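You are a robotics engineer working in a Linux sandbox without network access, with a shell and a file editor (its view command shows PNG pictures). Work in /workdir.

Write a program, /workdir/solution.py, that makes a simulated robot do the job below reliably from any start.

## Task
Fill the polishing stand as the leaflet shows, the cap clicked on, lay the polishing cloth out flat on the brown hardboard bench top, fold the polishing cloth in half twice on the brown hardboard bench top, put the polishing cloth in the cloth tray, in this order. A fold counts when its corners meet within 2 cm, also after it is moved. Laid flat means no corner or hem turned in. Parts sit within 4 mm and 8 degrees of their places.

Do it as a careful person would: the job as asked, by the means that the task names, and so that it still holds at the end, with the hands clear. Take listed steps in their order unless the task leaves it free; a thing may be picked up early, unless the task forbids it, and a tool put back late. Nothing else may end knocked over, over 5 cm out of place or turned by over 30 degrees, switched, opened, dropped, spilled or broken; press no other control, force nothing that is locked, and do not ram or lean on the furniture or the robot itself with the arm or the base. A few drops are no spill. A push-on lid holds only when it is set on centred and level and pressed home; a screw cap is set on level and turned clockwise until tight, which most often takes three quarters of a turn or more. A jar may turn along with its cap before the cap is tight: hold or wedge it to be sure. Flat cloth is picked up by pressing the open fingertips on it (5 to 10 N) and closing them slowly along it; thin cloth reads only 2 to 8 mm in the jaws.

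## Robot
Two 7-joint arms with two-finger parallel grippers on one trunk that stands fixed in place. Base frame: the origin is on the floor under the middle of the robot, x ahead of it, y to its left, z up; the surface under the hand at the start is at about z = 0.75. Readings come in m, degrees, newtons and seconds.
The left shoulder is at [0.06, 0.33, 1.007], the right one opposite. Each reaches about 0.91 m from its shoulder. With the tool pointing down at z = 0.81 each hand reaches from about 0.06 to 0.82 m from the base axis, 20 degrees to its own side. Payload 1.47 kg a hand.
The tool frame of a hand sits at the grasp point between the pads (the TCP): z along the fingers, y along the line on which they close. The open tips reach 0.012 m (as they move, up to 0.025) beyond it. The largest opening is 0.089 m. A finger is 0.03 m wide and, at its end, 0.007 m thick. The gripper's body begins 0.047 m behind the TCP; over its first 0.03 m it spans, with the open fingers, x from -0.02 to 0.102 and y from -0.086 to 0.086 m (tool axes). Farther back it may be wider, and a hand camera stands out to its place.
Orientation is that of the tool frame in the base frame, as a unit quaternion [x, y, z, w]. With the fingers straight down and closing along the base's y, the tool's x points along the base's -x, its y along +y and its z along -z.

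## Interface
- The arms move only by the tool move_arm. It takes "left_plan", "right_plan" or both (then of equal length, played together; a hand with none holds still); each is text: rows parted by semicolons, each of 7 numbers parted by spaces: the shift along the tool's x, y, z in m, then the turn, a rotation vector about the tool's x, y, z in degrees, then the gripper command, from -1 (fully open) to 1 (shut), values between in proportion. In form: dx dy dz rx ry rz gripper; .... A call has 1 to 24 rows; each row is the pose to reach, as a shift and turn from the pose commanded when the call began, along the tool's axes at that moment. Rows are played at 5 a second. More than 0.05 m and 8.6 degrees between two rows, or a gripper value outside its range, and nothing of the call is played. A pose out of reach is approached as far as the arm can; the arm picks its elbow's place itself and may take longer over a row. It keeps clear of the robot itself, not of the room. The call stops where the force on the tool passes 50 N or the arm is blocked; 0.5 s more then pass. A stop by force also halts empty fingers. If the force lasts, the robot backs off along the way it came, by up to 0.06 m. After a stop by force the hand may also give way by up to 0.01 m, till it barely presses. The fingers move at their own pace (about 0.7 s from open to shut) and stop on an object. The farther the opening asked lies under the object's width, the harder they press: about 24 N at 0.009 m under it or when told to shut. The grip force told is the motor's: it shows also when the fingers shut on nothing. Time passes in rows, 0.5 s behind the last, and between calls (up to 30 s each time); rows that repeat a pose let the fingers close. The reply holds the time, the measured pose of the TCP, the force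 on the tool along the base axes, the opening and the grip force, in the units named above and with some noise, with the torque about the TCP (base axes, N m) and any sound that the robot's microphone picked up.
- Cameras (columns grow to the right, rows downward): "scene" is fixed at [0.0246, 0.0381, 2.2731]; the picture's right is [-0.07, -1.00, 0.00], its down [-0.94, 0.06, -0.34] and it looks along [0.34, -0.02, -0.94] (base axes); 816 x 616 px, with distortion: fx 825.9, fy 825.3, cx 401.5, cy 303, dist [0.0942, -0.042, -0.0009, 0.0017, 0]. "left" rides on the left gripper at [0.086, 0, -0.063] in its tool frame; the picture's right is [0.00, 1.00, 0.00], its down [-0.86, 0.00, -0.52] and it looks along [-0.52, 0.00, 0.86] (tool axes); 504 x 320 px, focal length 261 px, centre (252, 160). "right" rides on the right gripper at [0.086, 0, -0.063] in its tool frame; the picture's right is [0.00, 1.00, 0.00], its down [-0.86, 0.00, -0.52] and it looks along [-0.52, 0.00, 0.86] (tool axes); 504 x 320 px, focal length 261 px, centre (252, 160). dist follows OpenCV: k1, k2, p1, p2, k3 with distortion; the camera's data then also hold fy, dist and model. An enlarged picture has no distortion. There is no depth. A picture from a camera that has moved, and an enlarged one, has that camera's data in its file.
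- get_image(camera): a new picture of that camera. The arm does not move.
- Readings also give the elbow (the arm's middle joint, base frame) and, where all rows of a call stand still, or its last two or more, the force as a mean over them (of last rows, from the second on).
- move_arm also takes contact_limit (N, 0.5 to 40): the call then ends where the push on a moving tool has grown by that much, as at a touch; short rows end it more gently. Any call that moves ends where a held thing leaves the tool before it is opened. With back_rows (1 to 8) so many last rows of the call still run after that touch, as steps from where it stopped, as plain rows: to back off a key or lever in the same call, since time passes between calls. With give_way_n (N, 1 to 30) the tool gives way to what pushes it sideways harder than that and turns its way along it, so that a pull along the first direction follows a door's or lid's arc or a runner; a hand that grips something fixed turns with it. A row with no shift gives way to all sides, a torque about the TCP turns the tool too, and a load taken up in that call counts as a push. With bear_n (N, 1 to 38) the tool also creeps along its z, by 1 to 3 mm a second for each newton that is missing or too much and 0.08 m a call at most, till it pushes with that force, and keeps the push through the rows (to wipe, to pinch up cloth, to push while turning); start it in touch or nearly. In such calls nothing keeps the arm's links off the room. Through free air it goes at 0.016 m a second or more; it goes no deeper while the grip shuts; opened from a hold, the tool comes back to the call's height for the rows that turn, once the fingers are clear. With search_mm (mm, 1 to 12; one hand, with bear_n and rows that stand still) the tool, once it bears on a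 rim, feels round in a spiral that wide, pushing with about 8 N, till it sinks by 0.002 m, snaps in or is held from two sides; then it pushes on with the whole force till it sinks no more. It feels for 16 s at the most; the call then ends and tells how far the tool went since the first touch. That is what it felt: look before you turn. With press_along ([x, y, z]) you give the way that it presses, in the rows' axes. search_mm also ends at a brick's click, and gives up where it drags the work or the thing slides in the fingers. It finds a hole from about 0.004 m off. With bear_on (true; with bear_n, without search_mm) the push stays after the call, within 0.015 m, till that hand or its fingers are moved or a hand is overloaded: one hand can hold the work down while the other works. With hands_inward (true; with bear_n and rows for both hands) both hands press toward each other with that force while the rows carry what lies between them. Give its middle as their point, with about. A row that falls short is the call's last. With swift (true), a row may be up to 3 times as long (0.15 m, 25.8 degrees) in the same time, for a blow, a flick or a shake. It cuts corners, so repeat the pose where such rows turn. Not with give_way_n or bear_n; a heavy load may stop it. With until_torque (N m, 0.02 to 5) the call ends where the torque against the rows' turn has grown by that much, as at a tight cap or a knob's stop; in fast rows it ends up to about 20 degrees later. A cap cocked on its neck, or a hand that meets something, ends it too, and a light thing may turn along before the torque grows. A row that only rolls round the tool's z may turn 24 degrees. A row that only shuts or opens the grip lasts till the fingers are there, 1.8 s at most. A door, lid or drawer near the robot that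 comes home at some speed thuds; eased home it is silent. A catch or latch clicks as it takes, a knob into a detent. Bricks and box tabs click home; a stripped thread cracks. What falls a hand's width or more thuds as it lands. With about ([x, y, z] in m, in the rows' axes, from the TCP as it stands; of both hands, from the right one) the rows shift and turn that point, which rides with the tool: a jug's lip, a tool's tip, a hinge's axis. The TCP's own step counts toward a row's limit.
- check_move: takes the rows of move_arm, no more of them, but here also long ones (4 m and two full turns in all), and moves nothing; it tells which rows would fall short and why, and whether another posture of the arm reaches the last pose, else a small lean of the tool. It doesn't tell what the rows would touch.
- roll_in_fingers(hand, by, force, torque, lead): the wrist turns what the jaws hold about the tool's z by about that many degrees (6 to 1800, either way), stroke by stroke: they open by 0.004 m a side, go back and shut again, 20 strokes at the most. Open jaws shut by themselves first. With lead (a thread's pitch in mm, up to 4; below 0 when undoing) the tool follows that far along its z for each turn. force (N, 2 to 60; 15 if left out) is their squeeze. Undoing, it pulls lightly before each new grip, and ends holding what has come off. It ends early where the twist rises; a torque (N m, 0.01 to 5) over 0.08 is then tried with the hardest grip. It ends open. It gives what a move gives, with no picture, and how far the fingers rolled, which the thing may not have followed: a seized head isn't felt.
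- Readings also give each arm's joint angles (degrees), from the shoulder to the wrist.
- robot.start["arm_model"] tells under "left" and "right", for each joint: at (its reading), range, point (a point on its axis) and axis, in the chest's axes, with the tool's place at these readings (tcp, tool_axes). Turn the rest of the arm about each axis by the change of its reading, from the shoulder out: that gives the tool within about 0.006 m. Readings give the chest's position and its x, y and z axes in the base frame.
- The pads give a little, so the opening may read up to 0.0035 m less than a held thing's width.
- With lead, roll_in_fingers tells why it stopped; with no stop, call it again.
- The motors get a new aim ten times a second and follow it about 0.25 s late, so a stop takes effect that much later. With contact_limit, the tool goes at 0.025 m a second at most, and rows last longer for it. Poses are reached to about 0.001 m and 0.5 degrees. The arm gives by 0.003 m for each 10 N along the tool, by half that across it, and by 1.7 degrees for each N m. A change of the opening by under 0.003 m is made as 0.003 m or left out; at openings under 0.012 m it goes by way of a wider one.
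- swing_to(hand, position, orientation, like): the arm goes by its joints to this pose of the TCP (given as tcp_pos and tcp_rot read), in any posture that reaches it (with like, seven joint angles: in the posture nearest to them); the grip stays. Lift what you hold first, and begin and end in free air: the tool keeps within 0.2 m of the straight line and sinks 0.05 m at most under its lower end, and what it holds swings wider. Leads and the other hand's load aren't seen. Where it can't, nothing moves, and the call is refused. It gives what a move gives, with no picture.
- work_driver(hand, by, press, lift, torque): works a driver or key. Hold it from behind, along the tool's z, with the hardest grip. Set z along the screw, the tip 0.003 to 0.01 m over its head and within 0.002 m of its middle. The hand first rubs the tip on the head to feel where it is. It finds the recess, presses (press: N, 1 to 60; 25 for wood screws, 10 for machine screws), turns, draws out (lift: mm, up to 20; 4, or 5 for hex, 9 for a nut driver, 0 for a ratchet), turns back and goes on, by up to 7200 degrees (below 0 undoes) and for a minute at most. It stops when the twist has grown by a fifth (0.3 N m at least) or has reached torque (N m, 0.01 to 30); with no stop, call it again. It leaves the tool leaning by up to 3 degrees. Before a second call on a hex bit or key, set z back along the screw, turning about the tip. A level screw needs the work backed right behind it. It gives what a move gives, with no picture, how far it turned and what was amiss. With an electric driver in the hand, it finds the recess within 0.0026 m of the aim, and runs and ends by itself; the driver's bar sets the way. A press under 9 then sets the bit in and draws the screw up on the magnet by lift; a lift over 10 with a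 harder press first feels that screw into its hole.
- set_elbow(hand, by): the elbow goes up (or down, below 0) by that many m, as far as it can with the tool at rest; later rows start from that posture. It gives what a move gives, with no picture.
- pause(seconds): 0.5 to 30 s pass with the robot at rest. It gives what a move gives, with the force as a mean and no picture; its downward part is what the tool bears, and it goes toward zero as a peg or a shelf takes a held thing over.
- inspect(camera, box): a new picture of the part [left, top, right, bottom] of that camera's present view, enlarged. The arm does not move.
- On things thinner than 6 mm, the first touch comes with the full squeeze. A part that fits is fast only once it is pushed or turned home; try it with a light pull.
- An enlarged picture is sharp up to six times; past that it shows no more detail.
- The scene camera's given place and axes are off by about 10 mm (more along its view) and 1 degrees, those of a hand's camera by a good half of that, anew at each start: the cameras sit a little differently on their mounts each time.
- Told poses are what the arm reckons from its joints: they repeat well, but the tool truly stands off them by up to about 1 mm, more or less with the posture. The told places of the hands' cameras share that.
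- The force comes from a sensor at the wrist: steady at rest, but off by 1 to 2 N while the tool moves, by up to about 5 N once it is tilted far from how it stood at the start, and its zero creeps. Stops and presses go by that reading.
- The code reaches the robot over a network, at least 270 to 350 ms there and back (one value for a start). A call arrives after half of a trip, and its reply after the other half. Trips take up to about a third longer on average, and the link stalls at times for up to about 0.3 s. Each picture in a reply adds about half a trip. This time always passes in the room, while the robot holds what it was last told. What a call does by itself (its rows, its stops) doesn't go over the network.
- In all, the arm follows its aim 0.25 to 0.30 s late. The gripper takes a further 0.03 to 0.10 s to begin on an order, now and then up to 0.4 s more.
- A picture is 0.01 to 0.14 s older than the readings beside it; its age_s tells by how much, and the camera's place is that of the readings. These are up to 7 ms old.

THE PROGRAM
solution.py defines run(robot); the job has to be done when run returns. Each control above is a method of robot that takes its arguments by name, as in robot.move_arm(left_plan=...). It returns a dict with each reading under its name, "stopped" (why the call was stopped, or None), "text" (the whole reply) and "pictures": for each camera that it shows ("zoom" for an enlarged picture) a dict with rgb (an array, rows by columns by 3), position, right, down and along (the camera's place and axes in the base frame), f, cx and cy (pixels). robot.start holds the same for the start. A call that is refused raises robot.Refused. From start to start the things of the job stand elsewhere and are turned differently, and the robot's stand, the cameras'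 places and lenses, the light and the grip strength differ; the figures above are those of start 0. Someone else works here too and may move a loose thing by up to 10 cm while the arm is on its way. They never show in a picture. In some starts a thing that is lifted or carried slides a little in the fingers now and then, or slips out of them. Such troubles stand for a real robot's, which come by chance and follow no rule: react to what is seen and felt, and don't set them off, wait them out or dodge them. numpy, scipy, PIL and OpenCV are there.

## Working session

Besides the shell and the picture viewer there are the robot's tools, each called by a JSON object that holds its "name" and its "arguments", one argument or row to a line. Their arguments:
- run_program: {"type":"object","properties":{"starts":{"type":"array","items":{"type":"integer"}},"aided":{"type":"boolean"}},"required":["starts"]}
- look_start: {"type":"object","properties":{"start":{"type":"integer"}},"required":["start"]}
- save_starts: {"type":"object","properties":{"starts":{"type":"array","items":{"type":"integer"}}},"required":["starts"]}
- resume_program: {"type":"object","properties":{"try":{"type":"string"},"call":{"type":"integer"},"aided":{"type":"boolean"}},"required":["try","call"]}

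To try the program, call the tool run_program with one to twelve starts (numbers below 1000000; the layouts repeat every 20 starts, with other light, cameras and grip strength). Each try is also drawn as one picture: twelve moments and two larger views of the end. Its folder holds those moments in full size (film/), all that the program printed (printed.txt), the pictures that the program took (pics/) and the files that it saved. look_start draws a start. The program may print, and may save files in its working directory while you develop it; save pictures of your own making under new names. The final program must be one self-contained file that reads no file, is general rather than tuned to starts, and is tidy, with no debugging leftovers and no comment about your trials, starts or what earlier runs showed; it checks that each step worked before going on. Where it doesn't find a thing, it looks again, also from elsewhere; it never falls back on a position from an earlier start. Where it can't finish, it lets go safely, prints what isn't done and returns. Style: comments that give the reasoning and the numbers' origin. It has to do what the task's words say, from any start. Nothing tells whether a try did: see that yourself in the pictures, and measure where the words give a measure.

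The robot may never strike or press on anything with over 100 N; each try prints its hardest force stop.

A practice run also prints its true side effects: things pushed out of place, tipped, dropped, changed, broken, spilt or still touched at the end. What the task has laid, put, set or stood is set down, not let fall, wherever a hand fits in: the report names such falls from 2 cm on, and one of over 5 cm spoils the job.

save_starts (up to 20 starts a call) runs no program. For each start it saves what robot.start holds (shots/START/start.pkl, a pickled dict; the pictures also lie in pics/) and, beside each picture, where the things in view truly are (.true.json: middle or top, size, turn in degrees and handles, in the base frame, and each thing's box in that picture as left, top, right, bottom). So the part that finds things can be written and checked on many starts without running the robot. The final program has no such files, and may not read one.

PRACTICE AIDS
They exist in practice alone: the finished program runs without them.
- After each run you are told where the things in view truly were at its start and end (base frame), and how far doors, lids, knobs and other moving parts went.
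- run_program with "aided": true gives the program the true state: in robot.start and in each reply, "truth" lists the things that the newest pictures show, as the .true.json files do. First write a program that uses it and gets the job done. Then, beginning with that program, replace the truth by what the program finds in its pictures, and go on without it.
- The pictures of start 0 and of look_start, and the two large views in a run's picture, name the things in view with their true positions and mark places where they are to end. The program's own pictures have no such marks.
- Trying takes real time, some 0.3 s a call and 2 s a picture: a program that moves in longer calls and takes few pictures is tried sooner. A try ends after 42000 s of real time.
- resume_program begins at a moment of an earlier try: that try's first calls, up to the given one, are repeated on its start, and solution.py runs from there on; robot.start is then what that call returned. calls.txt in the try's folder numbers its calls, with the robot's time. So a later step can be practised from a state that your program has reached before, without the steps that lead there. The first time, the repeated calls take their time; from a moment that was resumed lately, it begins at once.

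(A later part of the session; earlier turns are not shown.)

```bash
cd /workdir; cat src/70_cloth.py src/72_flatten.py
```

```text
# ----------------------------------------------------------------------------
# The cloth's place of work
# ----------------------------------------------------------------------------

# Camera x, y from the stand's, yaw and pitch for looking over the right arm's side.
TRAY_SURVEY = [(0.42, -0.35, 60, 25), (0.50, -0.45, 95, 10), (0.56, -0.45, 15, 38), (0.47, -0.60, 0, 27),
               (0.54, -0.75, -25, 38), (0.50, -0.75, -70, 10)]


class Workplace:
    """The free part of the bench between the stand and the tray, and the cloth on it."""

    def __init__(self, rig, bench, stand, standing):
        self.rig, self.bench, self.z = rig, bench, bench.z
        self.left, self.right = rig.arms
        self.stand, self.standing = stand, standing
        self.hands = Hands(rig, bench, standing)
        self.tray = self.fixtures = self.site = None

    def begin(self):
        """Calibrate the right camera, find the tray and choose where to work."""
        self.rig.park(self.left)
        self.search_tray()
        self.choose_site()

    def search_tray(self):
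        for turned in (0, 15, -15):
            views = self.rig.views_from(self.right, [
                camera_pose([x, self.stand.T[1, 3] + y, self.z + SURVEY_HEIGHT - 0.04 * (k % 2)], yaw + turned, pitch)
                for k, (x, y, yaw, pitch) in enumerate(TRAY_SURVEY)], self.z + 0.25)
            mount, _, agreed = fit_mount(views, self.z, 0.0003)
            log("right mount", mount, agreed)  #D
            if agreed >= 30:
                self.right.mount = mount
            for view in views:
                view.correct(self.right.mount)
            self.bench.add(views)
            if self.find_tray(views):
                return
        raise Trouble("the tray was not found")

    def look_at_tray(self):
        """Find the tray anew, as it may have been moved; returns the outline of the cloth in or near it."""
        self.rig.park(self.left)
        for _ in range(2):
            centre = self.tray.T[:2, 3]
            views = self.rig.views_from(self.right, [
                camera_pose(at(centre + side * 0.06 * Y - 0.02 * X, self.z + 0.4), 0, 27) for side in (1, -1)], self.z + 0.2)
            if self.find_tray(views):
                break
            self.search_tray()
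        return Outline(views, Chart(centre - 0.42, centre + 0.42, 0.001), self.z + TRAY_FLOOR)

    def beyond_tray(self, points):
        """How far places lie outside the tray's floor; below zero inside."""
        return np.abs((points - self.tray.T[:2, 3]) @ self.tray.T[:2, :2]).max(axis=-1) - (TRAY_HALF - 0.004)

    def find_tray(self, views):
        beside = self.bench.chart.points(0)[..., 1] < self.stand.T[1, 3] - 0.3
        T, rating = find_fixture(TRAY, [view.besides("yellow") for view in views],
                                 self.bench.chart, self.z, self.bench.top * beside)
        log("tray", T[:2, 3], heading(T[:, 0]), rating)  #D
        if rating > 0.25:
            self.tray = Thing(TRAY, T)
            walls = [polyline(rectangle([0, 0], half, half, z), 0.004)[0]
                     for half in (TRAY_HALF, TRAY_HALF - 0.004) for z in np.linspace(0.002, TRAY_TOP, 6)]
            walls = moved(T, np.concatenate(walls))
            self.hands.obstacles = np.concatenate([self.standing, walls])
            self.fixtures = spatial.cKDTree(np.concatenate([self.stand.cloud, walls])[:, :2])
        return rating > 0.25

    def choose_site(self):
        """The middle of the square in which the flat cloth has the most room and is best within reach."""
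        things = [self.stand.cloud[::5], self.tray.cloud[::20], self.bench.leaflet[self.bench.leaflet[:, 2] < self.z + 0.02]]

        def merit(xy):
            corners = rectangle(xy, SIDE / 2, SIDE / 2, 0)[:, :2]
            reach = [np.linalg.norm(corner - arm.shoulder) for corner, arm in
                     zip(corners, (self.right, self.right, self.left, self.left))]
            stand, tray, leaflet = [np.abs(points[:, :2] - xy).max(axis=1).min() - SIDE / 2 for points in things]
            margins = np.array([self.bench.margin(corners) - 0.015, stand - 0.005, tray, leaflet + 0.01,
                                min(reach) - 0.19, 0.77 - max(reach)])
            return -np.exp(-margins / 0.015).sum()

        middle = self.stand.T[:2, 3] + [-0.09, -0.335]
        self.site = max((middle + offset for offset in itertools.product(np.arange(-0.05, 0.06, 0.01),
                                                                         np.arange(-0.06, 0.06, 0.005))), key=merit)
        log("site", self.site, self.site - middle, merit(self.site))  #D

    @property
    def edge(self):
        """The x of the bench's front edge."""
        return next(x for x in np.arange(self.site[0], 0, -0.002) if self.bench.margin([x, self.site[1]]) < 0.002)

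    def look(self):
        """The cloth's outline from both hands' cameras; they move if it is not all in view."""
        centre = self.site
        for arm in self.rig.arms:
            self.rig.unwind(arm)
        for aside in (None, (0, 0), (0, -0.15), (0, 0.15), (0.1, 0), (0, 0)):
            self.rig.travel({arm: (*camera_pose(at(centre + side * 0.14 * Y, self.z + 0.45), 0, 24), OPEN)
                             for arm, side in ((self.left, 1), (self.right, -1))}, self.z + CROSSING + 0.03, ROW_STEP)
            outline = Outline([self.rig.look(arm) for arm in self.rig.arms],
                              Chart(centre - 0.42, centre + 0.42, 0.001), self.z)
            found = outline.area > 0.08 * SIDE ** 2
            if found and (outline.whole or aside is not None):
                return outline
            centre = np.clip(outline.middle, self.site - 0.15, self.site + 0.15) if found else self.site + (aside or 0)
        raise Trouble("the cloth was not found")

    def in_place(self, outline, spots):
        """Whether the cloth still lies under the hands as it was seen; someone may have moved it."""
        arm = max(spots, key=lambda arm: arm is self.right)
        lost, gained = outline.differs(self.rig.look(arm), spots[arm], self.z)
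        log("   differs %.2f %.2f" % (lost, gained))  #D
        return lost < 0.15

    def poise(self, outline, stance, opening):
        """Go over a stance; returns {arm: xy} to come down on, or nothing if the cloth is not there."""
        spots = dict(zip(self.rig.arms, stance.spots))
        stop = self.hands.glide(self.hands.approach(stance), 0.04, opening)
        log("   poised", stop) if stop else None  #D
        return spots if not stop and self.in_place(outline, spots) else {}

    def run_up(self, last, toward, longest):
        """How far behind the hands' last stance hanging cloth can come down on the bare bench."""
        hem = np.linspace(*last.but(half=last.half + 0.03).spots, 20)
        for far in np.arange(longest, 0, -0.005):
            line = hem - far * toward
            if self.bench.margin(line) > 0.01 and self.fixtures.query(line)[0].min() > 0.005:
                return far
        return 0.0

    def align(self, outline, side, goal):
        """Bring the folded cloth to the site, with the side that faces about `side` toward `goal`.

        Returns its outline and that side's direction then.
        """
        for _ in range(4):
            middle, side, _, _ = outline.axes(side)
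            by = wrap(heading(goal) - heading(side))
            if abs(by) < 10 and np.linalg.norm(middle - self.site) < 0.025:
                break
            side = goal if self.swivel(outline, by) else side
            outline = self.look()
        return outline, side

    def swivel(self, outline, by):
        """Turn the folded cloth under one hand's open fingertips and slide it to the site; False if it was not there."""
        rig, hands, start = self.rig, self.hands, outline.box.mean(axis=0)
        radius = np.linalg.norm(outline.points - start, axis=1).max()
        # It turns where its corners pass the stand and the tray and stay on the bench.
        pivot = max((self.site + offset for offset in itertools.product(np.arange(-0.06, 0.065, 0.01), repeat=2)),
                    key=lambda xy: min(self.fixtures.query(xy)[0], self.bench.margin(xy) + 0.01, radius + 0.015)
                    - 0.05 * np.linalg.norm(xy - self.site))
        arm = min(rig.arms, key=lambda arm: np.linalg.norm(self.site - arm.shoulder))
        short = min(outline.box[1] - outline.box[0], outline.box[2] - outline.box[1], key=np.linalg.norm)
        easy = arm.azimuth(start) - by / 2
        yaw = easy + wrap(heading(short) - easy, 180)
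        rig.park(rig.other(arm))
        rig.travel({arm: (at(start, self.z + POISED), tool(yaw), OPEN)}, self.z + CROSSING)
        landed = self.in_place(outline, {arm: start}) and hands.land({arm: start}, 2 * SLIDE)
        if landed:
            way = [(pivot, 0), (pivot, by), (self.site, by)]
            stop = rig.follow({arm: [(at(xy, arm.p[2]), tool(yaw + turned), None) for xy, turned in way]}, 0.01,
                              onward=True, bear_n=2 * SLIDE)
            log("   swivelled", arm.name, "%.0f" % by, pivot - self.site, stop, arm.force)  #D
        hands.withdraw([arm])
        return landed
# ----------------------------------------------------------------------------
# Laying the cloth out flat
# ----------------------------------------------------------------------------

# Fingertips behind their last place and over the bench while they lay hanging cloth down. Its
# low hem touches first and is dragged for some centimetres, which draws the sheet straight.
LAY_OPEN = [(0.345, 0.27), (0.28, 0.235), (0.16, 0.14), (0.04, 0.045), (0.0, 0.01)]
# The same from before the bench: the low hem hangs over its edge, which strokes it straight.
LAY_OVER_EDGE = [(0.345, 0.23), (0.28, 0.19), (0.16, 0.12), (0.04, 0.04), (0.0, 0.01)]
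HANG = 0.31             # fingertips over the bench when the cloth hangs free from a hem
NEARLY_OPEN = 0.78      # from this share of its area on, what is amiss lies along the hems
SMALL_FLAP = 0.03       # the gap left by a turned corner that is too light to drop open when it hangs
ON_CLOTH = 0.02         # so much further in, both fingers stand on the cloth and take only its top layer


class Spreader:
    """Opens the cloth by hanging it from two corners and laying it down; then brushes and pulls out what is left."""

    def __init__(self, place):
        self.place, self.hands, self.rig, self.z = place, place.hands, place.rig, place.z
        self.spoiled = []                  # corners that have been tried in vain

    def flatten(self):
        """Work on the cloth until it lies flat; returns its outline."""
        idle, best, brushed, pulls = 0, 0.0, [], 0
        for step in range(60):
            outline = self.place.look()
            # After much work, a lack of length that is too slight for a turned hem will do.
            if outline.is_flat(0.008 if step < 15 and pulls < 2 else 0.012):
                return outline
            if self.place.beyond_tray(outline.points).min() < -0.02:
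                self.gather(outline)
                continue
            if outline.share > 0.93:
                flaps = [(apex, outline.gap(apex)) for apex in outline.box if outline.gap(apex)]
                fresh = [(apex, gap) for apex, gap in flaps if all(np.linalg.norm(apex - xy) > 0.1 for xy in brushed)]
                log("  gaps", [round(1000 * gap) for _, gap in flaps], len(fresh))  #D
                if fresh and max(gap for _, gap in flaps) < SMALL_FLAP:
                    brushed += [apex for apex, _ in fresh]
                    if any([self.brush(outline, *flap) for flap in fresh]):
                        continue
                if not flaps and outline.share > 0.96 and pulls < 2 and self.pull(outline):
                    pulls += 1
                    continue
            # What has been tried stays in doubt until the cloth lies more open than before.
            if outline.share > min(best + 0.05, NEARLY_OPEN):
                idle, best, self.spoiled = 0, outline.share, self.spoiled[-2:] if outline.share < NEARLY_OPEN else []
            idle, brushed, pulls = idle + 1, [], 0
            if idle > 7:
                self.gather(outline)
                idle, best = 0, 0.0
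            elif not self.spread(outline, idle > 1):
                self.place.swivel(outline, wrap(-heading(outline.axes(X)[1]), 90) if idle == 1 else 45)
        raise Trouble("the cloth does not lie flat")

    # Lifting

    def doubt(self, corner):
        return corner.flaw + 3.0 * sum(np.linalg.norm(corner.xy - xy) < 0.05 for xy in self.spoiled)

    def pairs(self, outline):
        """Pairs of corners, anticlockwise, the likeliest ends of one hem first."""
        pairs = []
        for a, b in itertools.permutations(outline.corners, 2):
            chord, way = b.xy - a.xy, (b.way - a.way) % outline.length
            if 0.1 < np.linalg.norm(chord) < SIDE + 0.013 and way < 0.42:
                between = [c.flaw for c in outline.corners if 0.03 < (c.way - a.way) % outline.length < way - 0.03]
                cost = (self.doubt(a) + self.doubt(b) + 1.5 * (2 - (a.after - b.before) @ unit(chord))
                        + 2 * max(0.0, 2.5 - min(between, default=9)) + 20 * max(0.0, way - SIDE - 0.02)
                        + 20 * max(0.0, 0.2 - way))
                pairs.append((cost, a, b))
        return sorted(pairs, key=lambda pair: pair[0])

    def spread_plans(self, outline, stuck):
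        """Ways to take two corners, with their costs; the cloth is then laid down toward `sense` times x.

        That always turns it over, as a ridge opens well only when it is pushed over from behind.
        A corner that looks true is taken from its edge, unless that has led nowhere.
        """
        for (cost, a, b), sense in itertools.product(self.pairs(outline)[:8], (1, -1)):
            ends = [(a, a.after, left_of(a.after)), (b, b.before, -left_of(b.before))][::sense]
            hems = [outline.hem_near(corner.xy, along, inward) + inward * ON_CLOTH
                    * (stuck or corner.flaw > (3.0 if outline.share > NEARLY_OPEN else 1.6)) for corner, along, inward in ends]
            inwards, angle = [inward for *_, inward in ends], Stance.on(*hems).angle
            if abs(angle) < 110:
                # Turning far in the air tangles a heap.
                cost += (1.2 - outline.share) * abs(angle) / 35
                for effort, grip in self.hands.hem_grips(hems, inwards, 1, 3):
                    yield cost + effort, grip, inwards, sense

    def lays(self, grip, sense):
        """The stances that lift the cloth and those that lay it down, the better way first."""
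        place = self.place
        last = Stance(place.site + sense * (SIDE / 2 - RIDGE) * X, 0.0, 0.0, SIDE / 2 - HEM_INSET,
                      90 * np.sign(grip.yaws - grip.angle))
        ways = [(last.middle[0] - place.edge + 0.02, LAY_OVER_EDGE)] if sense > 0 else []
        for start, way in ways + [(place.run_up(last, sense * X, LAY_OPEN[0][0]), LAY_OPEN)]:
            lay = [last.but(middle=last.middle - sense * (min(far, start) if k else start) * X, height=height)
                   for k, (far, height) in enumerate(way)]
            hang = lay[0].but(height=HANG, half=grip.half)
            yield [grip.toward(hang, share).but(height=min(HANG, 0.08 + 0.4 * share)) for share in np.arange(1, 7) / 6], lay

    def spread(self, outline, stuck):
        """Lift the cloth by two corners and lay it down by dragging; False if no two can be taken."""
        hands, arms = self.hands, self.rig.arms
        plans = sorted(self.spread_plans(outline, stuck), key=lambda plan: plan[0])[:120]
        plan = next(((grip, inwards, sense, lift, lay) for _, grip, inwards, sense in plans if hands.can_take(grip, HEM_OPENING)
                     for lift, lay in self.lays(grip, sense) if hands.allows(lift + lay)), None)
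        if not plan:
            log("  no way to spread")  #D
            return False
        grip, inwards, sense, lift, lay = plan
        log("  spread sense %d angle %.0f stuck %d edge %d" % (sense, grip.angle, stuck, lay[0].height < 0.25), grip.yaws, grip.pitches, *grip.spots, "deep", [round(1000 * outline.depth(xy)) for xy in grip.spots])  #D
        spots = self.place.poise(outline, grip, HEM_OPENING)
        failed = hands.take(spots, dict(zip(arms, inwards)), (0.0, 0.015)) if spots else arms
        if not failed:
            hands.shift({arm: [(0.03 * UP, None), (0.07 * UP, None)] for arm in arms})
            failed = [arm for arm in arms if arm.width < ONE_LAYER]
            if failed:
                hands.shift({arm: [(-0.05 * UP, None)] for arm in arms})
        if failed:
            log("   failed", *[arm.name for arm in failed])  #D
            self.spoiled += [spots[arm] for arm in failed if spots]
            hands.withdraw(arms, 0.045)
            return True
        stop = hands.glide(lift)
        half = hands.stretch(2 * lay[0].half + 0.003) if hands.hold() else lay[0].half
        stop = hands.glide([stance.but(half=half) for stance in lay])
        log("   laid", stop, *[arm.width for arm in arms])  #D
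        self.spoiled += [arm.tip[:2] + sense * 0.02 * X for arm in arms]
        hands.leave(sense * X, 1)
        return True

    def gather(self, outline):
        """Lift the cloth by one corner and trail it over the bench, which shakes out folds and bares others."""
        hands, place = self.hands, self.place
        options = []
        for corner, arm, side, deeper in itertools.product(outline.corners, self.rig.arms, (90, -90, 45, -45), (0, 0.03)):
            xy, yaw = corner.xy + (0.047 + deeper) * corner.inward, heading(corner.inward) + side
            yaw = arm.azimuth(xy) + wrap(yaw - arm.azimuth(xy))
            options.append((self.doubt(corner) + (abs(side) < 90) + 75 * deeper + abs(yaw - arm.azimuth(xy)) / 300
                            + 2 * np.linalg.norm(xy - arm.shoulder), arm, xy, yaw))
        options += [(99, arm, outline.middle, yaw) for arm in self.rig.arms for yaw in (0, 45, -45, 90, -90)]
        for _, arm, xy, yaw in sorted(options, key=lambda option: option[0]):
            pitch = next(hands.pitches_for(arm, xy, yaw, 0.065), None)
            if pitch is not None:
                break
        else:
            raise Trouble("the cloth is out of reach")
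        log("  gather", arm.name, xy, yaw, pitch)  #D
        self.rig.park(self.rig.other(arm))
        self.rig.travel({arm: (*arm.leaning(at(xy, self.z + POISED), tool(yaw, pitch), 0.065), 0.065)},
                        self.z + CROSSING + 0.02)
        self.spoiled.append(xy)
        if place.in_place(outline, {arm: xy}):
            hands.pinch({arm: xy}, {arm: np.zeros(2)})
        if arm.grip == 0 and arm.width > ONE_LAYER:
            site, end = place.site, place.site - 0.13 * X
            way = [(xy, 0.1), ((xy + site) / 2, 0.3), (site + 0.1 * X, 0.44), (site + 0.12 * X, 0.33),
                   (site, 0.15), (end + 0.02 * X, 0.04), (end, 0.02)]
            self.rig.follow({arm: [(*arm.leaning(at(spot, self.z + height), tool(yaw * max(0, 1 - k / 2))), None)
                                   for k, (spot, height) in enumerate(way)]}, 0.03, onward=True)
            self.spoiled = [end]
        hands.withdraw([arm], 0.05)

    # Tidying

    def brush(self, outline, apex, gap):
        """Stroke outward over a blunt corner, just clear of one layer: that opens a flap which lies on top."""
        hands, out = self.hands, unit(apex - outline.box.mean(axis=0))
        # The flap's tip lies twice the gap from where it belongs.
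        ends = [apex - (2 * gap + 0.02) * out, apex + 0.005 * out]
        options = [(np.linalg.norm(apex - arm.shoulder) + abs(twist) / 500, arm, arm.azimuth(apex) + twist)
                   for arm in self.rig.arms for side in (90, -90) for twist in [wrap(heading(out) + side - arm.azimuth(apex))]]
        for _, arm, yaw in sorted(options, key=lambda option: option[0]):
            pitches = set.intersection(*[set(hands.pitches_for(arm, xy, yaw, 0.0)) for xy in ends])
            if pitches:
                break
        else:
            return False
        R = tool(yaw, min(pitches, key=abs))
        start, end = [at(xy - tip_reach(0.0) * R[:2, 2], self.z + THICKNESS + 0.0015 - lowest(finger_boxes(0.0), np.zeros(3), R))
                      for xy in ends]
        log("  brush", arm.name, apex, yaw, min(pitches, key=abs))  #D
        self.rig.park(self.rig.other(arm))
        self.rig.travel({arm: (start + 0.03 * UP, R, 0.0)}, self.z + CROSSING + 0.02)
        self.rig.follow({arm: [(start, None, None), (end, None, None)]}, 0.008, onward=True)
        hands.withdraw([arm])
        return True

    def pull(self, outline):
        """Press down the two corners that lie most too near each other, and slide them to where a flat square has them."""
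        hands, quad, middle = self.hands, outline.quad, outline.quad.mean(axis=0)
        spin = heading(sum(spun(corner - middle, -90 * k) for k, corner in enumerate(quad)))
        goals = np.array([middle + (SIDE / math.sqrt(2) + 0.004) * direction(spin + 90 * k) for k in range(4)])
        # A short side means a pleat, while a short diagonal may be a mere skew; it counts half.
        lack = {(k - 1, k): SIDE - outline.sides[k - 1] for k in range(4)}
        lack.update({(k, k + 2): (math.sqrt(2) * SIDE - outline.diagonals[k]) / 2 for k in range(2)})
        ends = sorted(max(lack, key=lack.get), key=lambda k: -quad[k][1])
        start = Stance.on(*[quad[k] + 0.03 * unit(middle - quad[k]) for k in ends])
        end = Stance.on(*[goals[k] + 0.03 * unit(middle - quad[k]) for k in ends])
        if self.place.bench.margin(start.spots + end.spots) < 0.02:
            return False
        for yaws in itertools.product((0, 45, -45, 90, -90), repeat=2):
            if hands.allows([end.but(yaws=yaws)]) and hands.can_take(start.but(yaws=yaws)):
                break
        else:
            return False
        log("  pull", *[(1000 * (goals[k] - quad[k])).round() for k in ends])  #D
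        spots = self.place.poise(outline, start.but(yaws=yaws), 0.0)
        if spots and hands.land(spots, SLIDE):
            hands.slide([end.but(yaws=yaws)], 0.006)
        hands.withdraw(self.rig.arms)
        return True
```

```bash
cd /workdir; cat src/74_fold.py src/76_stow.py src/90_run.py src/35_bench.py; cat dev/fake2.py; cat exp/lib3.py exp/lib4.py exp/w2.py
```

```text
# ----------------------------------------------------------------------------
# Folding the cloth
# ----------------------------------------------------------------------------

# Shares of the way and heights of the fingertips. They go up and down at 45 degrees, so that the cloth hangs
# straight from them: a lower way drags the other half along, and a higher one rolls the crease too far.
# The last bit draws the upper half taut.
CARRY = [(0.07, 0.028), (0.2, 0.056), (0.5, 0.113), (0.545, 0.113), (0.99, 0.01), (1.02, 0.01)]


class Folder:
    """Folds by taking both corners of one side and laying them on the two opposite."""

    def __init__(self, place):
        self.place, self.hands, self.rig = place, place.hands, place.rig

    def side(self, outline, out):
        """For the side that faces `out`: the places for the left and the right hand on its hem, and the way in."""
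        middle, out, _, _ = outline.axes(out)
        left, right = [max(outline.quad, key=lambda xy: (xy - middle) @ (out + hand * left_of(out) * np.sign(out[0])))
                       for hand in (1, -1)]
        along = unit(right - left)
        inward = left_of(along) * np.sign(left_of(along) @ -out)
        return [outline.hem_near(left, along, inward), outline.hem_near(right, -along, inward)], inward

    def plan(self, outline, layers, senses):
        """The grip, the way into the cloth and the stances that carry the hem over; None if there is no room for that."""
        for sense in senses:
            (hems, inward), (goals, back) = self.side(outline, -sense * X), self.side(outline, sense * X)
            grips = sorted(self.hands.hem_grips(hems, [inward] * 2, layers, len(PITCHES)), key=lambda entry: entry[0])
            for _, grip in grips[:60]:
                held = grip.but(middle=grip.middle + inward * HEM_OPENING / 2)
                last = Stance.on(*[xy + RIDGE * back for xy in goals], grip.yaws, grip.pitches)
                last = last.but(yaws=grip.yaws + last.angle - grip.angle)
                way = [held.toward(last, share).but(height=height) for share, height in CARRY]
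                if self.hands.can_take(grip, HEM_OPENING) and self.hands.allows(way + [held.toward(last, 1.25)]):
                    log("  fold sense %d angle %.0f" % (sense, grip.angle), grip.yaws, grip.pitches, *grip.spots)  #D
                    return grip, inward, way
        log("  no way to fold")  #D
        return None

    def fold(self, outline, layers, grip, inward, way):
        """One attempt at a fold; False if the hem was not taken."""
        hands, spots = self.hands, self.place.poise(outline, grip, HEM_OPENING)
        # For the second fold the left hand has the two loose corners; the right one's layers are joined.
        if not spots or hands.take(spots, dict.fromkeys(spots, inward), (0.0, -0.004, 0.004),
                                   (ONE_LAYER if layers == 1 else TWO_LAYERS, ONE_LAYER)):
            hands.withdraw(self.rig.arms, HEM_OPENING)
            return False
        stop = hands.glide(way, 0.02)
        log("   carried", stop, *[arm.width for arm in self.rig.arms])  #D
        hands.leave(inward, 2 * layers)
        return True

    def once(self, outline):
        """Fold the flat cloth; returns its outline and the way that its crease faces, or None if it has to be laid out anew."""
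        for _ in range(4):
            plan = self.plan(outline, 1, (1, -1))
            if not plan:
                self.place.swivel(outline, -heading(outline.axes(X)[1]))
            folded = plan and self.fold(outline, 1, *plan)
            outline = self.place.look()
            if folded:
                return (outline, -plan[1]) if outline.is_folded(1) else None
            if not outline.is_flat():
                break
        return None

    def again(self, outline, crease):
        """Turn the once folded cloth so that its hems face left, and fold it again; returns like `once`."""
        for _ in range(4):
            outline, crease = self.place.align(outline, crease, -Y)
            if not outline.is_folded(1):
                break
            plan = self.plan(outline, 2, (1, -1))
            folded = plan and self.fold(outline, 2, *plan)
            outline = self.place.look()
            if folded:
                return (outline, -plan[1]) if outline.is_folded(2) else None
        return None
# ----------------------------------------------------------------------------
# Putting the cloth in the tray
# ----------------------------------------------------------------------------

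SCOOP_LEAN = 25         # degrees: one finger goes under the crease, the other comes down on top
SCOOP_OPENING = 0.05
ALL_LAYERS = 0.0045     # four layers read 6 mm and more


class Stower:
    """Takes the folded cloth by its last crease, which holds all layers, and tows it over the tray's wall."""

    def __init__(self, place):
        self.place, self.hands, self.rig, self.z = place, place.hands, place.rig, place.z
        self.arm = place.right

    def pose(self, xy, yaw, height, lean, spin, opening):
        """The tool's pose with the inner edge of its lower fingertip at a place, and the wrist toward `yaw`."""
        R = turn(at(direction(yaw + 90), 0), lean) @ tool(yaw + spin)
        lower = R[:, 1] * np.sign(R[:2, 1] @ direction(yaw))
        tip = at(xy, self.z + height + 0.007 * math.sin(math.radians(lean)))
        return tip - lower * opening / 2 - tip_reach(opening) * R[:, 2], R

    def trail(self, start, yaw):
        """Places, headings, heights and leans for fingertips that tow the cloth into the tray, as a car tows a trailer."""
        tray = self.place.tray.T
        centre = tray[:2, 3]
        axis = max((direction(heading(tray[:, 0]) + 90 * k) for k in range(4)), key=lambda axis: axis @ (centre - start))
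        goal = centre + 0.062 * axis
        gate = centre - min(0.16, 0.7 * (centre - start) @ axis) * axis
        share = np.linspace(0, 1, 200)[:, None]
        handles = [start, start + 0.05 * direction(yaw), gate, gate, goal]
        path = sum(math.comb(4, k) * share ** k * (1 - share) ** (4 - k) * handle for k, handle in enumerate(handles))
        axle, way, gone = start - 0.11 * direction(yaw), [], 0.0
        for before, xy in zip(path, path[1:]):
            axle, gone = xy + 0.11 * unit(axle - xy), gone + np.linalg.norm(xy - before)
            left = np.linalg.norm(goal - xy)
            # The hand straightens up at the end, or its links would come down on the far wall.
            way.append((xy, heading(xy - axle), min(0.075, 0.004 + 1.2 * gone, TRAY_FLOOR + 0.006 + 0.6 * left),
                        min(SCOOP_LEAN, 10 + 200 * left)))
        return way[3::8] + way[-1:]

    def put_away(self, outline, crease):
        """Put the cloth, whose last crease faces about `crease`, in the tray; False if it does not lie folded in there."""
        place = self.place
        for _ in range(4):
            place.look_at_tray()
            outline, crease = place.align(outline, crease, unit(place.tray.T[:2, 3] - place.site))
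            if not outline.is_folded(2):
                break
            if self.stow(outline, crease):
                outline = place.look_at_tray()
                return outline.is_folded(2) and place.beyond_tray(outline.points).max() < 0.006
            outline = place.look()
        return False

    def stow(self, outline, crease):
        """One attempt, at the side that faces about `crease`; False if it has left the cloth where it was."""
        rig, arm, hands = self.rig, self.arm, self.hands
        middle, out, _, _ = outline.axes(crease)
        edge = middle + out * outline.extent(middle, out, 2 * FINGER_HALF, 100)
        before, under = edge + 0.008 * out, edge - 0.012 * out
        way = self.trail(under, heading(out))
        spin = min((90, -90), key=lambda spin: max(abs(wrap(yaw + spin - arm.azimuth(xy))) for xy, yaw, *_ in way))

        def pose(xy, height, opening=SCOOP_OPENING):
            return *self.pose(xy, heading(out), height, SCOOP_LEAN, spin, opening), opening

        rig.park(self.place.left)
        rig.travel({arm: pose(before, 0.06)}, self.z + CROSSING, ROW_STEP)
        if not self.place.in_place(outline, {arm: edge}):
            hands.withdraw([arm])
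            return False
        rig.go(arm, *pose(before, 0.008), step=0.01)
        rig.go(arm, *pose(before, -0.004), step=0.002, contact_limit=2)
        height = arm.p[2] - pose(before, 0)[0][2] + 0.0006
        rig.follow({arm: [pose(before, height), pose(under, height)]}, 0.008, onward=True)
        rig.follow({arm: [pose(under, height, opening) for opening in np.linspace(SCOOP_OPENING, 0.01, 7)[1:]]
                    + [(*pose(under, height, 0.008)[:2], 0.0)] * 2}, onward=True)
        log("  scoop h %.1f w %.1f" % (1000 * height, 1000 * arm.width))  #D
        held = arm.width > ALL_LAYERS
        if held:
            stop = rig.follow({arm: [(*self.pose(*point, spin, 0.006), 0.0) for point in way]}, 0.012, onward=True)
            log("  trailed", stop, arm.width)  #D
        hands.shift({arm: [(at(0.008 * direction(heading(-arm.R[:, 2])), 0), 0.022)] * 2}, 0.005)
        hands.withdraw([arm])
        return held
# ----------------------------------------------------------------------------
# The job
# ----------------------------------------------------------------------------

STEPS = ["filling the stand", "laying the cloth flat", "folding it twice", "putting it in the tray"]


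class Job:
    """The steps in their order; `done` counts those that have been seen to have worked."""

    def __init__(self, robot):
        self.rig, self.bench = Rig(robot), Bench()
        self.done = 0

    def fill_stand(self):
        """Returns the kit with all parts in the stand."""
        rig = self.rig
        rig.swing(rig.right, at(rig.right.shoulder + [0.29, -0.02], 1.1), tool(0))
        kit = Kit(rig, self.bench)
        kit.begin()
        Filler(kit).fill()
        self.done = 1
        return kit

    def do_cloth(self, kit):
        """Lay out, fold and put away; a fold that is or comes undone is begun again from the flat cloth."""
        place = Workplace(self.rig, self.bench, kit.stand, kit.rigid())
        place.begin()
        spreader, folder, stower = Spreader(place), Folder(place), Stower(place)
        for _ in range(5):
            self.done = 1
            outline = spreader.flatten()
            self.done = 2
            folded = folder.once(outline)
            folded = folded and folder.again(*folded)
            if folded:
                self.done = 3
                if stower.put_away(*folded):
                    self.done = 4
                    return
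        raise Trouble("the cloth does not stay folded")

    def clear_hands(self):
        """Set down whatever a hand still holds, and take both up out of the way."""
        rig = self.rig
        for arm in rig.arms:
            if arm.grip < 0.002 < arm.width:
                rig.go(arm, at(arm.p, self.bench.z), step=0.005, contact_limit=3)
                rig.set_grip(arm, min(arm.width + 0.02, OPEN), 2)
            rig.go(arm, arm.drawn_in(at(arm.p, max(arm.p[2], self.bench.z + 0.2)), arm.R), step=0.02)
        for arm in rig.arms:
            rig.park(arm)


def run(robot):
    job = Job(robot)
    try:
        job.do_cloth(job.fill_stand())
    except (Trouble, robot.Refused) as trouble:
        print("Stopped because %s. Not done: %s." % (trouble, ", ".join(STEPS[job.done:])))
    job.clear_hands()
# ----------------------------------------------------------------------------
# The bench
# ----------------------------------------------------------------------------

BENCH_HEIGHT = 0.75     # "about", says the description; calibration refines it
LEAFLET_HEIGHT = 0.27


def largest_patch(mask):
    count, labels, stats, _ = cv2.connectedComponentsWithStats(mask)
    return (labels == 1 + stats[1:, cv2.CC_STAT_AREA].argmax()).astype(np.uint8) if count > 1 else mask


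def opened(mask, cells):
    return cv2.morphologyEx(mask.astype(np.uint8), cv2.MORPH_OPEN, np.ones((cells, cells), np.uint8))


class Bench:
    """The bench top's height and outline, and the leaflet that stands on it."""

    def __init__(self):
        self.z = BENCH_HEIGHT
        self.chart = Chart([0.12, -0.7], [1.0, 0.95], 0.002)
        self.seen = np.zeros(self.chart.shape, np.uint8)
        self.top, self.inland = self.seen, None
        self.behind = np.zeros_like(self.seen)
        self.leaflet = np.zeros((0, 3))

    def add(self, views):
        """Widen the known top by what these views show of it; the top is convex."""
        self.seen = self.seen | largest_patch(opened(votes(views, "bench", self.chart, self.z) > 0.6, 9))
        if not self.seen.any():
            raise Trouble("the bench was not found")
        self.top = cv2.fillConvexPoly(np.zeros_like(self.seen), cv2.convexHull(cv2.findNonZero(self.seen)), 1)
        self.inland = cv2.distanceTransform(np.pad(self.top, 1), cv2.DIST_L2, 5)[1:-1, 1:-1] * self.chart.cell

    def margin(self, xy):
        """How far the outermost of these places is from the bench's edge."""
        return self.chart.lookup(self.inland, np.reshape(xy, (-1, 2))).min()

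    @property
    def clear(self):
        """The part of the top on which things may lie: all but the leaflet's place."""
        return self.top * (1 - self.behind)

    def find_leaflet(self, views, stand):
        """All views agree on the leaflet's white only along its foot, whence it leans back 1 in 2."""
        beyond = self.chart.points(0)[..., 0] > stand.T[0, 3] + 0.06
        white = largest_patch(opened((votes(views, "white", self.chart, self.z) > 0.6) * self.top * beyond, 5))
        # Failing that, all behind the stand is kept out of.
        foot = stand.T[:2, 3] + np.array([[0.08, -0.3], [0.08, 0.26]])
        if white.any():
            hull = self.chart.place(cv2.approxPolyDP(cv2.convexHull(cv2.findNonZero(white)), 3, True)[:, 0])
            edges = [np.array(sorted(edge, key=lambda xy: xy[1])) for edge in zip(hull, np.roll(hull, 1, axis=0))]
            edges = [edge for edge in edges if 0.35 < edge[1, 1] - edge[0, 1] < 0.46]
            foot = min(edges, key=lambda edge: edge[:, 0].sum(), default=foot)
        along = unit(foot[1] - foot[0])
        ends, back = foot + np.outer([-0.015, 0.015], along), -left_of(along)
        log("leaflet", foot.ravel())  #D
        self.leaflet = np.array([at(xy + back * height / 2, self.z + height) for xy in np.linspace(*ends, 45)
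                                 for height in np.arange(0, LEAFLET_HEIGHT, 0.01)])
        area = self.chart.pixel(np.r_[ends - 0.004 * back, ends[::-1] + back]).round().astype(np.int32)
        self.behind = cv2.fillConvexPoly(np.zeros_like(self.seen), area, 1)
"""kinematic dry run with a synthetic cloth outline: checks planning for every layout"""
import sys,os,pickle,time
exec(open('/workdir/dev/load.py').read())
log=print
from scipy.spatial.transform import Rotation as Ro
class Fake:
    class Refused(Exception): pass
    def __init__(s,n):
        s.start=pickle.load(open('/workdir/shots/%d/start.pkl'%n,'rb')); s.s=dict(s.start); s.s.update(stopped=None,text=''); s.rows=0
    def move_arm(s,**k):
        for a in('left','right'):
            if a+'_plan' in k:
                rows=np.array([[float(x) for x in r.split()] for r in k[a+'_plan'].split(';')]); prev=np.zeros(7)
                for r in rows:
                    assert np.linalg.norm(r[:3]-prev[:3])<=0.05 and np.degrees((Ro.from_rotvec(np.radians(r[3:6]))*Ro.from_rotvec(np.radians(prev[3:6])).inv()).magnitude())<=8.6 and abs(r[6])<=1,(r,prev); prev=r
                R=Ro.from_quat(s.s[a+'_tcp_rot']); s.s[a+'_tcp_pos']=s.s[a+'_tcp_pos']+R.apply(r[:3]); s.s[a+'_tcp_rot']=(R*Ro.from_rotvec(np.radians(r[3:6]))).as_quat()
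                s.s[a+'_width']=max(0.005,(1-r[6])/2*0.089)
        s.rows+=len(rows)+4
        return dict(s.s)
class Syn(Outline):
    def __init__(o,c,hx,hy,yaw):
        ch=Chart(c-0.4,c+0.4,0.001); P=c+rectangle([0,0],hx,hy,0)[:,:2]@turn(UP,yaw)[:2,:2].T
        class V:
            clear=1.0
            def mask(v,k): return 0.0
            def sample(v,im,pts):
                m=cv2.fillConvexPoly(np.zeros(ch.shape,np.float32),(ch.pixel(P)*16).round().astype(np.int32),1,shift=4)
                v.k=getattr(v,'k',0)+1
                return np.ones(ch.shape,np.float32) if v.k==1 else 1-m
        Outline.__init__(o,[V()],ch,0.75)
def setup(n):
    b,t,_=pickle.load(open('/workdir/dev/layouts.pkl','rb'))[n]; b=np.array(b[:2])
    rig=Rig(Fake(n)); bench=Bench(); P=bench.chart.points(0)
    bench.top=((np.abs(P[...,0]-b[0])<0.37)&(np.abs(P[...,1]-b[1])<0.64)).astype(np.uint8); bench.inland=cv2.distanceTransform(np.pad(bench.top,1),cv2.DIST_L2,5)[1:-1,1:-1]*0.002
    stand=Thing(STAND,frame(at(b+[-0.065,0.335],0.75)))
    leaf=np.array([at(b+[0.03+h/2,y],0.75+h) for y in np.linspace(0.07,0.52,45) for h in np.arange(0,0.27,0.01)])
    bench.leaflet=leaf; c=Workplace(rig,bench,stand,np.concatenate([stand.cloud,moved(stand.T@frame(at(RING,0.02)),BOTTLE.cloud),leaf]))
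    global find_fixture
    find_fixture=lambda *a:(frame(at(t['centre'],0.75),turn(UP,t['yaw'])),1.0)
    c.find_tray([]); c.choose_site(); c.in_place=lambda *a:True
    return c
def home(c):
    c.rig.travel({a:(*camera_pose(at(c.site+s*0.14*Y,1.2),0,24),OPEN) for a,s in((c.left,1),(c.right,-1))},0.9,ROW_STEP)
if __name__=='__main__':
  for n in map(int,sys.argv[1:]):
    print('=====',n); c=setup(n); home(c); o=Syn(c.site,0.156,0.156,3); sp=Spreader(c); fo=Folder(c); st=Stower(c)
    def T(name,f):
        t=time.process_time(); r0=c.rig.robot.rows; r=f(); print(' ->',name,r,'cpu %.1fs rows %d'%(time.process_time()-t,c.rig.robot.rows-r0)); home(c)
    for spoil in (-1,1):
        sp.spoiled=[c.site+[spoil*0.156,y] for y in(-0.156,0.156)]; T('spread',lambda:sp.spread(o))
    T('gather',lambda:sp.gather(o))
    for by in (0,90,-90): T('comb%d'%by,lambda:sp.comb(o,by,0.02))
    T('pull',lambda:sp.pull(o))
    o=Syn(np.array([c.edge+0.035+SIDE/2,c.site[1]]),0.156,0.156,2)
    T('fold1',lambda:fo.fold(o,FIRST))
    T('fold2',lambda:fo.fold(Syn(c.site,0.156,0.078,2),SECOND))
    T('stow',lambda:st.stow(Syn(c.site,0.078,0.078,2),-X))
def clear_parts(rig,kit):
    """experiment only: move the parts near the cloth to the far left"""
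    L=rig.left; z=kit.z; s=kit.stand.T[:2,3]; b=s+[0.065,-0.335]; filler=Filler(kit)
    P=sorted([t for t in kit.loose if t.T[1,3]-b[1]<0.27],key=lambda t:-t.shape.height)
    for t in P:
        g=filler.plain_grasp(t) if kit.stands(t) else filler.righting_grasp(t)
        if g is None: continue
        p,R=split(t.T@g.pose); opening=g.opening
        free=[b+[x,y] for y in np.arange(0.58,0.3,-0.02) for x in np.arange(-0.1,-0.31,-0.02)]
        free=[q for q in free if min(np.linalg.norm(q-o.T[:2,3]) for o in kit.loose)>0.075 and np.linalg.norm(kit.stand.cloud[:,:2]-q,axis=1).min()>0.06 and np.linalg.norm(q-L.shoulder)>0.27]
        q=free[0] if free else b+[0.15,0.6]
        rig.travel({L:(p+0.06*UP,R,opening)},z+0.15,0.048); rig.go(L,p,step=0.01); rig.set_grip(L,0)
        d=at(q-t.T[:2,3],0); R2=R if L.reaches(p+d,R) else tool(0)
        rig.travel({L:(p+d+0.04*UP,R2,None)},z+0.17,0.048); rig.go(L,p+d+0.002*UP,step=0.008); rig.set_grip(L,t.shape.width+0.012)
        rig.go(L,at(L.p,z+0.16),step=0.03); t.T=frame(d)@t.T
    log('cleared',len(P),rig.reply['clock'])
class Watch:
    n=0; tag='heap'; C=None; open=0
def true_cloth():
    c=[t for q in REC[-2:] for t in q['truth'] if t['name']=='polishing cloth']
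    return c[0] if c else None
def watch(s,o):
    REC[-1]['tag']=Watch.tag; REC[-1]['site']=s.site; REC[-1]['z']=s.z; Watch.n+=1; c=true_cloth()
    ch=Chart(o.middle-0.23,o.middle+0.23,0.001); v=o.views[-1]; pts=ch.points(s.z+0.002)
    im=v.sample(v.rgb,pts)[...,::-1].copy()
    cv2.polylines(im,[ch.pixel(o.points).round().astype(np.int32)],True,(255,0,0),1)
    F=lambda a:' '.join('%.0f'%(1000*x) for x in a)
    if o.share>0.05:
        for k in o.corners: cv2.circle(im,tuple(ch.pixel(k.xy).astype(int).tolist()),7,(0,0,255),2 if k.flaw<1.6 else 1)
        log('LOOK',Watch.tag,'t=%.0f n=%d r=%.0f'%(s.rig.reply['clock'],s.rig.robot.n,(time.time()-T0)/60),'area %.3f'%(o.area/SIDE**2),'sides',F(o.sides),'diag',F(o.diagonals),'box',F(o.axes(X)[2:]),'wav',F([o.waviness]),'whole',o.whole,'flat',o.is_flat(0.007),'flaws',*['%.1f'%k.flaw for k in o.corners if k.flaw<3])
    if c:
        C=np.array(c['own_corners']); Watch.C=C; D=lambda i,j:np.linalg.norm(C[i]-C[j]); Watch.open=c['lies_open']
        for q in C: cv2.circle(im,tuple(ch.pixel(q).astype(int).tolist()),3,(0,160,0),-1)
        log('  TRUE open',c['lies_open'],'top %.0f'%(1000*c['top_z']-750),'sides',F([D(i,(i+1)%4) for i in range(4)]),'diag',F([D(0,2),D(1,3)]),'at',((C-at(o.middle,0.75))*1000).round().astype(int).tolist())
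    cv2.imwrite('top_%02d_%s.png'%(Watch.n,Watch.tag),im[::-1,::-1]); dump('rec',REC); Watch.tag='again'
    return o
T0=time.time()
_look=Workplace.look; _lat=Workplace.look_at_tray
Workplace.look=lambda s,*a:watch(s,_look(s,*a))
def watched_tray(s):
    o=_lat(s)
    if Watch.tag=='stow': watch(s,o); log('  beyond tray %.1f'%(1000*s.beyond_tray(o.points).max()))
    return o
Workplace.look_at_tray=watched_tray
def tagged(cls,name):
    f=getattr(cls,name)
    def g(s,*a,**k):
        Watch.tag=name; return f(s,*a,**k)
    setattr(cls,name,g)
for _c,_n in((Spreader,'spread'),(Spreader,'gather'),(Spreader,'pull'),(Spreader,'brush'),(Workplace,'swivel'),(Folder,'fold'),(Stower,'stow')): tagged(_c,_n)
SHOTS=[]
def snap(rig,arm,tag):
    im=rig.robot.inspect(camera=arm.name,box=[152,160,352,315])['pictures']['zoom']['rgb']
    cv2.imwrite('z_%02d_%02d_%s.png'%(Watch.n,len(SHOTS),tag),cv2.resize(np.ascontiguousarray(im[...,::-1]),(360,279),interpolation=cv2.INTER_AREA)); SHOTS.append(tag)
def cloth_only(rig):
    rig.swing(rig.right,np.array([0.35,-0.35,1.10]),tool(0,0))
    bench=Bench(); kit=Kit(rig,bench); kit.begin(); clear_parts(rig,kit)
    c=Workplace(rig,bench,kit.stand,np.concatenate([kit.stand.cloud,moved(kit.stand.T@frame(at(RING,0.02)),BOTTLE.cloud),bench.leaflet]))
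    c.begin(); return c
def resumed(robot,key):
    """experiment only: the cloth's worker as it was in an earlier try"""
    resume_start(robot)
    if 'chest position' not in robot.start: robot.start['chest position']=[0,0,1.007]
    s=pickle.load(open('/workdir/dev/state/%s.pkl'%key,'rb')); robot=record(robot); rig=Rig(robot)
    for a in rig.arms: a.mount=s['mount'][a.name]; a.bench=s['col'][a.name]; a.grip=a.width
    bench=Bench(); vars(bench).update(s['bench']); stand=Thing(STAND,s['stand'])
    c=Workplace(rig,bench,stand,np.concatenate([stand.cloud,moved(stand.T@frame(at(RING,0.02)),BOTTLE.cloud),bench.leaflet]))
    global find_fixture
    keep=find_fixture; find_fixture=lambda *a:(s['tray'],1.0); c.find_tray([]); find_fixture=keep; c.site=s['site']
    return c
def zoom(rig,arm,point,tag,size=0.05):
    """enlarged picture round a place, and the true corners"""
    place=arm.p+arm.R@CAMERA_PLACE; q=(np.asarray(point)-place)@(arm.R@CAMERA_AXES); u,v=261*q[:2]/q[2]+[252,160]; h=max(30,261*size/q[2])
    u,v=np.clip(u,h,503-h),np.clip(v,min(h,159),319-min(h,159))
    r=rig.robot.inspect(camera=arm.name,box=[int(u-h),max(0,int(v-0.75*h)),int(u+h),min(319,int(v+0.75*h))])
    cv2.imwrite('z_%02d_%s.png'%(len(SHOTS),tag),cv2.resize(np.ascontiguousarray(r['pictures']['zoom']['rgb'][...,::-1]),(440,330),interpolation=cv2.INTER_AREA)); SHOTS.append(tag)
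    t=truth(r,'polishing cloth')
    if t: log('   T',tag,((np.array(t[0]['own_corners'])-[0,0,0.75])*1000).round().astype(int).tolist(),'top',t[0]['top_z'])
def corners_now(rig,tag,arm=None):
    r=rig.robot.inspect(camera='scene',box=[250,100,560,400]) if arm is None else rig.robot.get_image(camera=arm.name)
    t=truth(r,'polishing cloth')
    if t: log('   T',tag,((np.array(t[0]['own_corners'])-[0,0,0.75])*1000).round().astype(int).tolist(),'top',t[0]['top_z'])
    return np.array(t[0]['own_corners']) if t else None
class Late(Exception): pass
class Limit: minutes=55
_play=Rig.play
def timed_play(s,*a,**k):
    if time.time()-T0>60*Limit.minutes and not Limit.busy: raise Late()
    return _play(s,*a,**k)
Limit.busy=False
Rig.play=timed_play
def true_parts(tag):
    seen={}
    for q in REC[-10:]:
        for t in q['truth']:
            if any(w in t['name'] for w in('bar','wheel','alloy','cap')): seen[t['name'],tuple(t['centre'])]=t
    log('  TRUTH',tag,[(t['name'][-5:],t['centre'],t.get('tilt')) for t in seen.values() if t.get('tilt',0)>3 or t['foot_top_z'][0]<0.756])
def sabotage(kind,share):
    low=Filler.low_way; left=[1]
    def low_way(s,thing,hold,p,R):
        keep=Filler.skirting
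        if left and kind in thing.shape.name: Filler.skirting=lambda s,w,p:w
        rows=low(s,thing,hold,p,R); Filler.skirting=keep
        if left and kind in thing.shape.name:
            left.pop(); k=max(2,int(share*len(rows))); log('  SABOTAGE',thing.shape.name,k,len(rows),rows[k-1][0])
            rows=rows[:k]+[(a,b,thing.shape.width+0.012) for a,b,_ in rows[k:k+3]]
        return rows
    Filler.low_way=low_way
def busy(cls,name):
    f=getattr(cls,name)
    def g(s,*a,**k):
        Limit.busy=True
        try: return f(s,*a,**k)
        finally: Limit.busy=False
    setattr(cls,name,g)
for _c,_n in((Spreader,'spread'),(Spreader,'gather'),(Workplace,'swivel'),(Folder,'fold'),(Stower,'stow')): busy(_c,_n)
def hems(c,o,tag):
    """enlarged views of the folded cloth from both cameras, with the truth"""
    rig=c.rig; out=[]
    for a in rig.arms:
        v=o.views[rig.arms.index(a)]; uv=v.project([at(p,c.z) for p in o.box]); lo,hi=uv.min(0)-8,uv.max(0)+8
        pic=rig.robot.inspect(camera=a.name,box=[int(max(0,lo[0])),int(max(0,lo[1])),int(min(503,hi[0])),int(min(319,hi[1]))])['pictures']['zoom']
        out.append(dict(pic=pic,mount=a.mount,bench=a.bench))
    dump('hem_%02d_%s'%(Watch.n,tag),dict(views=out,z=c.z,C=Watch.C,box=o.box,points=o.points))
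_watch=watch
def watch(s,o):
    tag=Watch.tag; _watch(s,o)
    if Watch.C is not None and tag in('fold','swivel','stow'):
        D=np.sort(spatial.distance.pdist(Watch.C))*1000
        log('  GAPS',tag,'half',o.is_folded(1),'quarter',o.is_folded(2),D.round())
        if tag!='stow' and o.share<0.62: hems(s,o,tag)
    return o
def run(robot):
    import traceback
    n=start_no(robot); job=Job(record(robot)); rig=job.rig; kits=[]
    _b=Kit.begin
    def begin(s): kits.append(s); _b(s)
    Kit.begin=begin
    _s=Kit.survey
    def survey(s,turned):
        log('SURVEY t=%.0f'%rig.reply['clock']); _s(s,turned); true_parts('survey'); dump('rec',REC)
    Kit.survey=survey
    if n in SAB: sabotage(*SAB[n])
    try:
        try:
            job.fill_stand(); log('FILLED t=%.0f r=%.0f'%(rig.reply['clock'],(time.time()-T0)/60))
        except Exception:
            log(traceback.format_exc()); Limit.minutes=70
            rig.set_grip(rig.left,min(OPEN,rig.left.width+0.02)); rig.go(rig.left,at(rig.left.p,0.95),step=0.02); clear_parts(rig,kits[0])
        dump('rec',REC); Limit.minutes=LIMIT
        job.do_cloth(kits[0]); log('DONE')
    except Exception:
        log(traceback.format_exc())
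    Limit.minutes=999; job.clear_hands()
    log('end',job.done,rig.reply['clock'],'cpu %.0f real %.0f'%(time.process_time(),(time.time()-T0)/60)); dump('rec',REC)
LIMIT=110
SAB={7:('bottle',0.8)}
```

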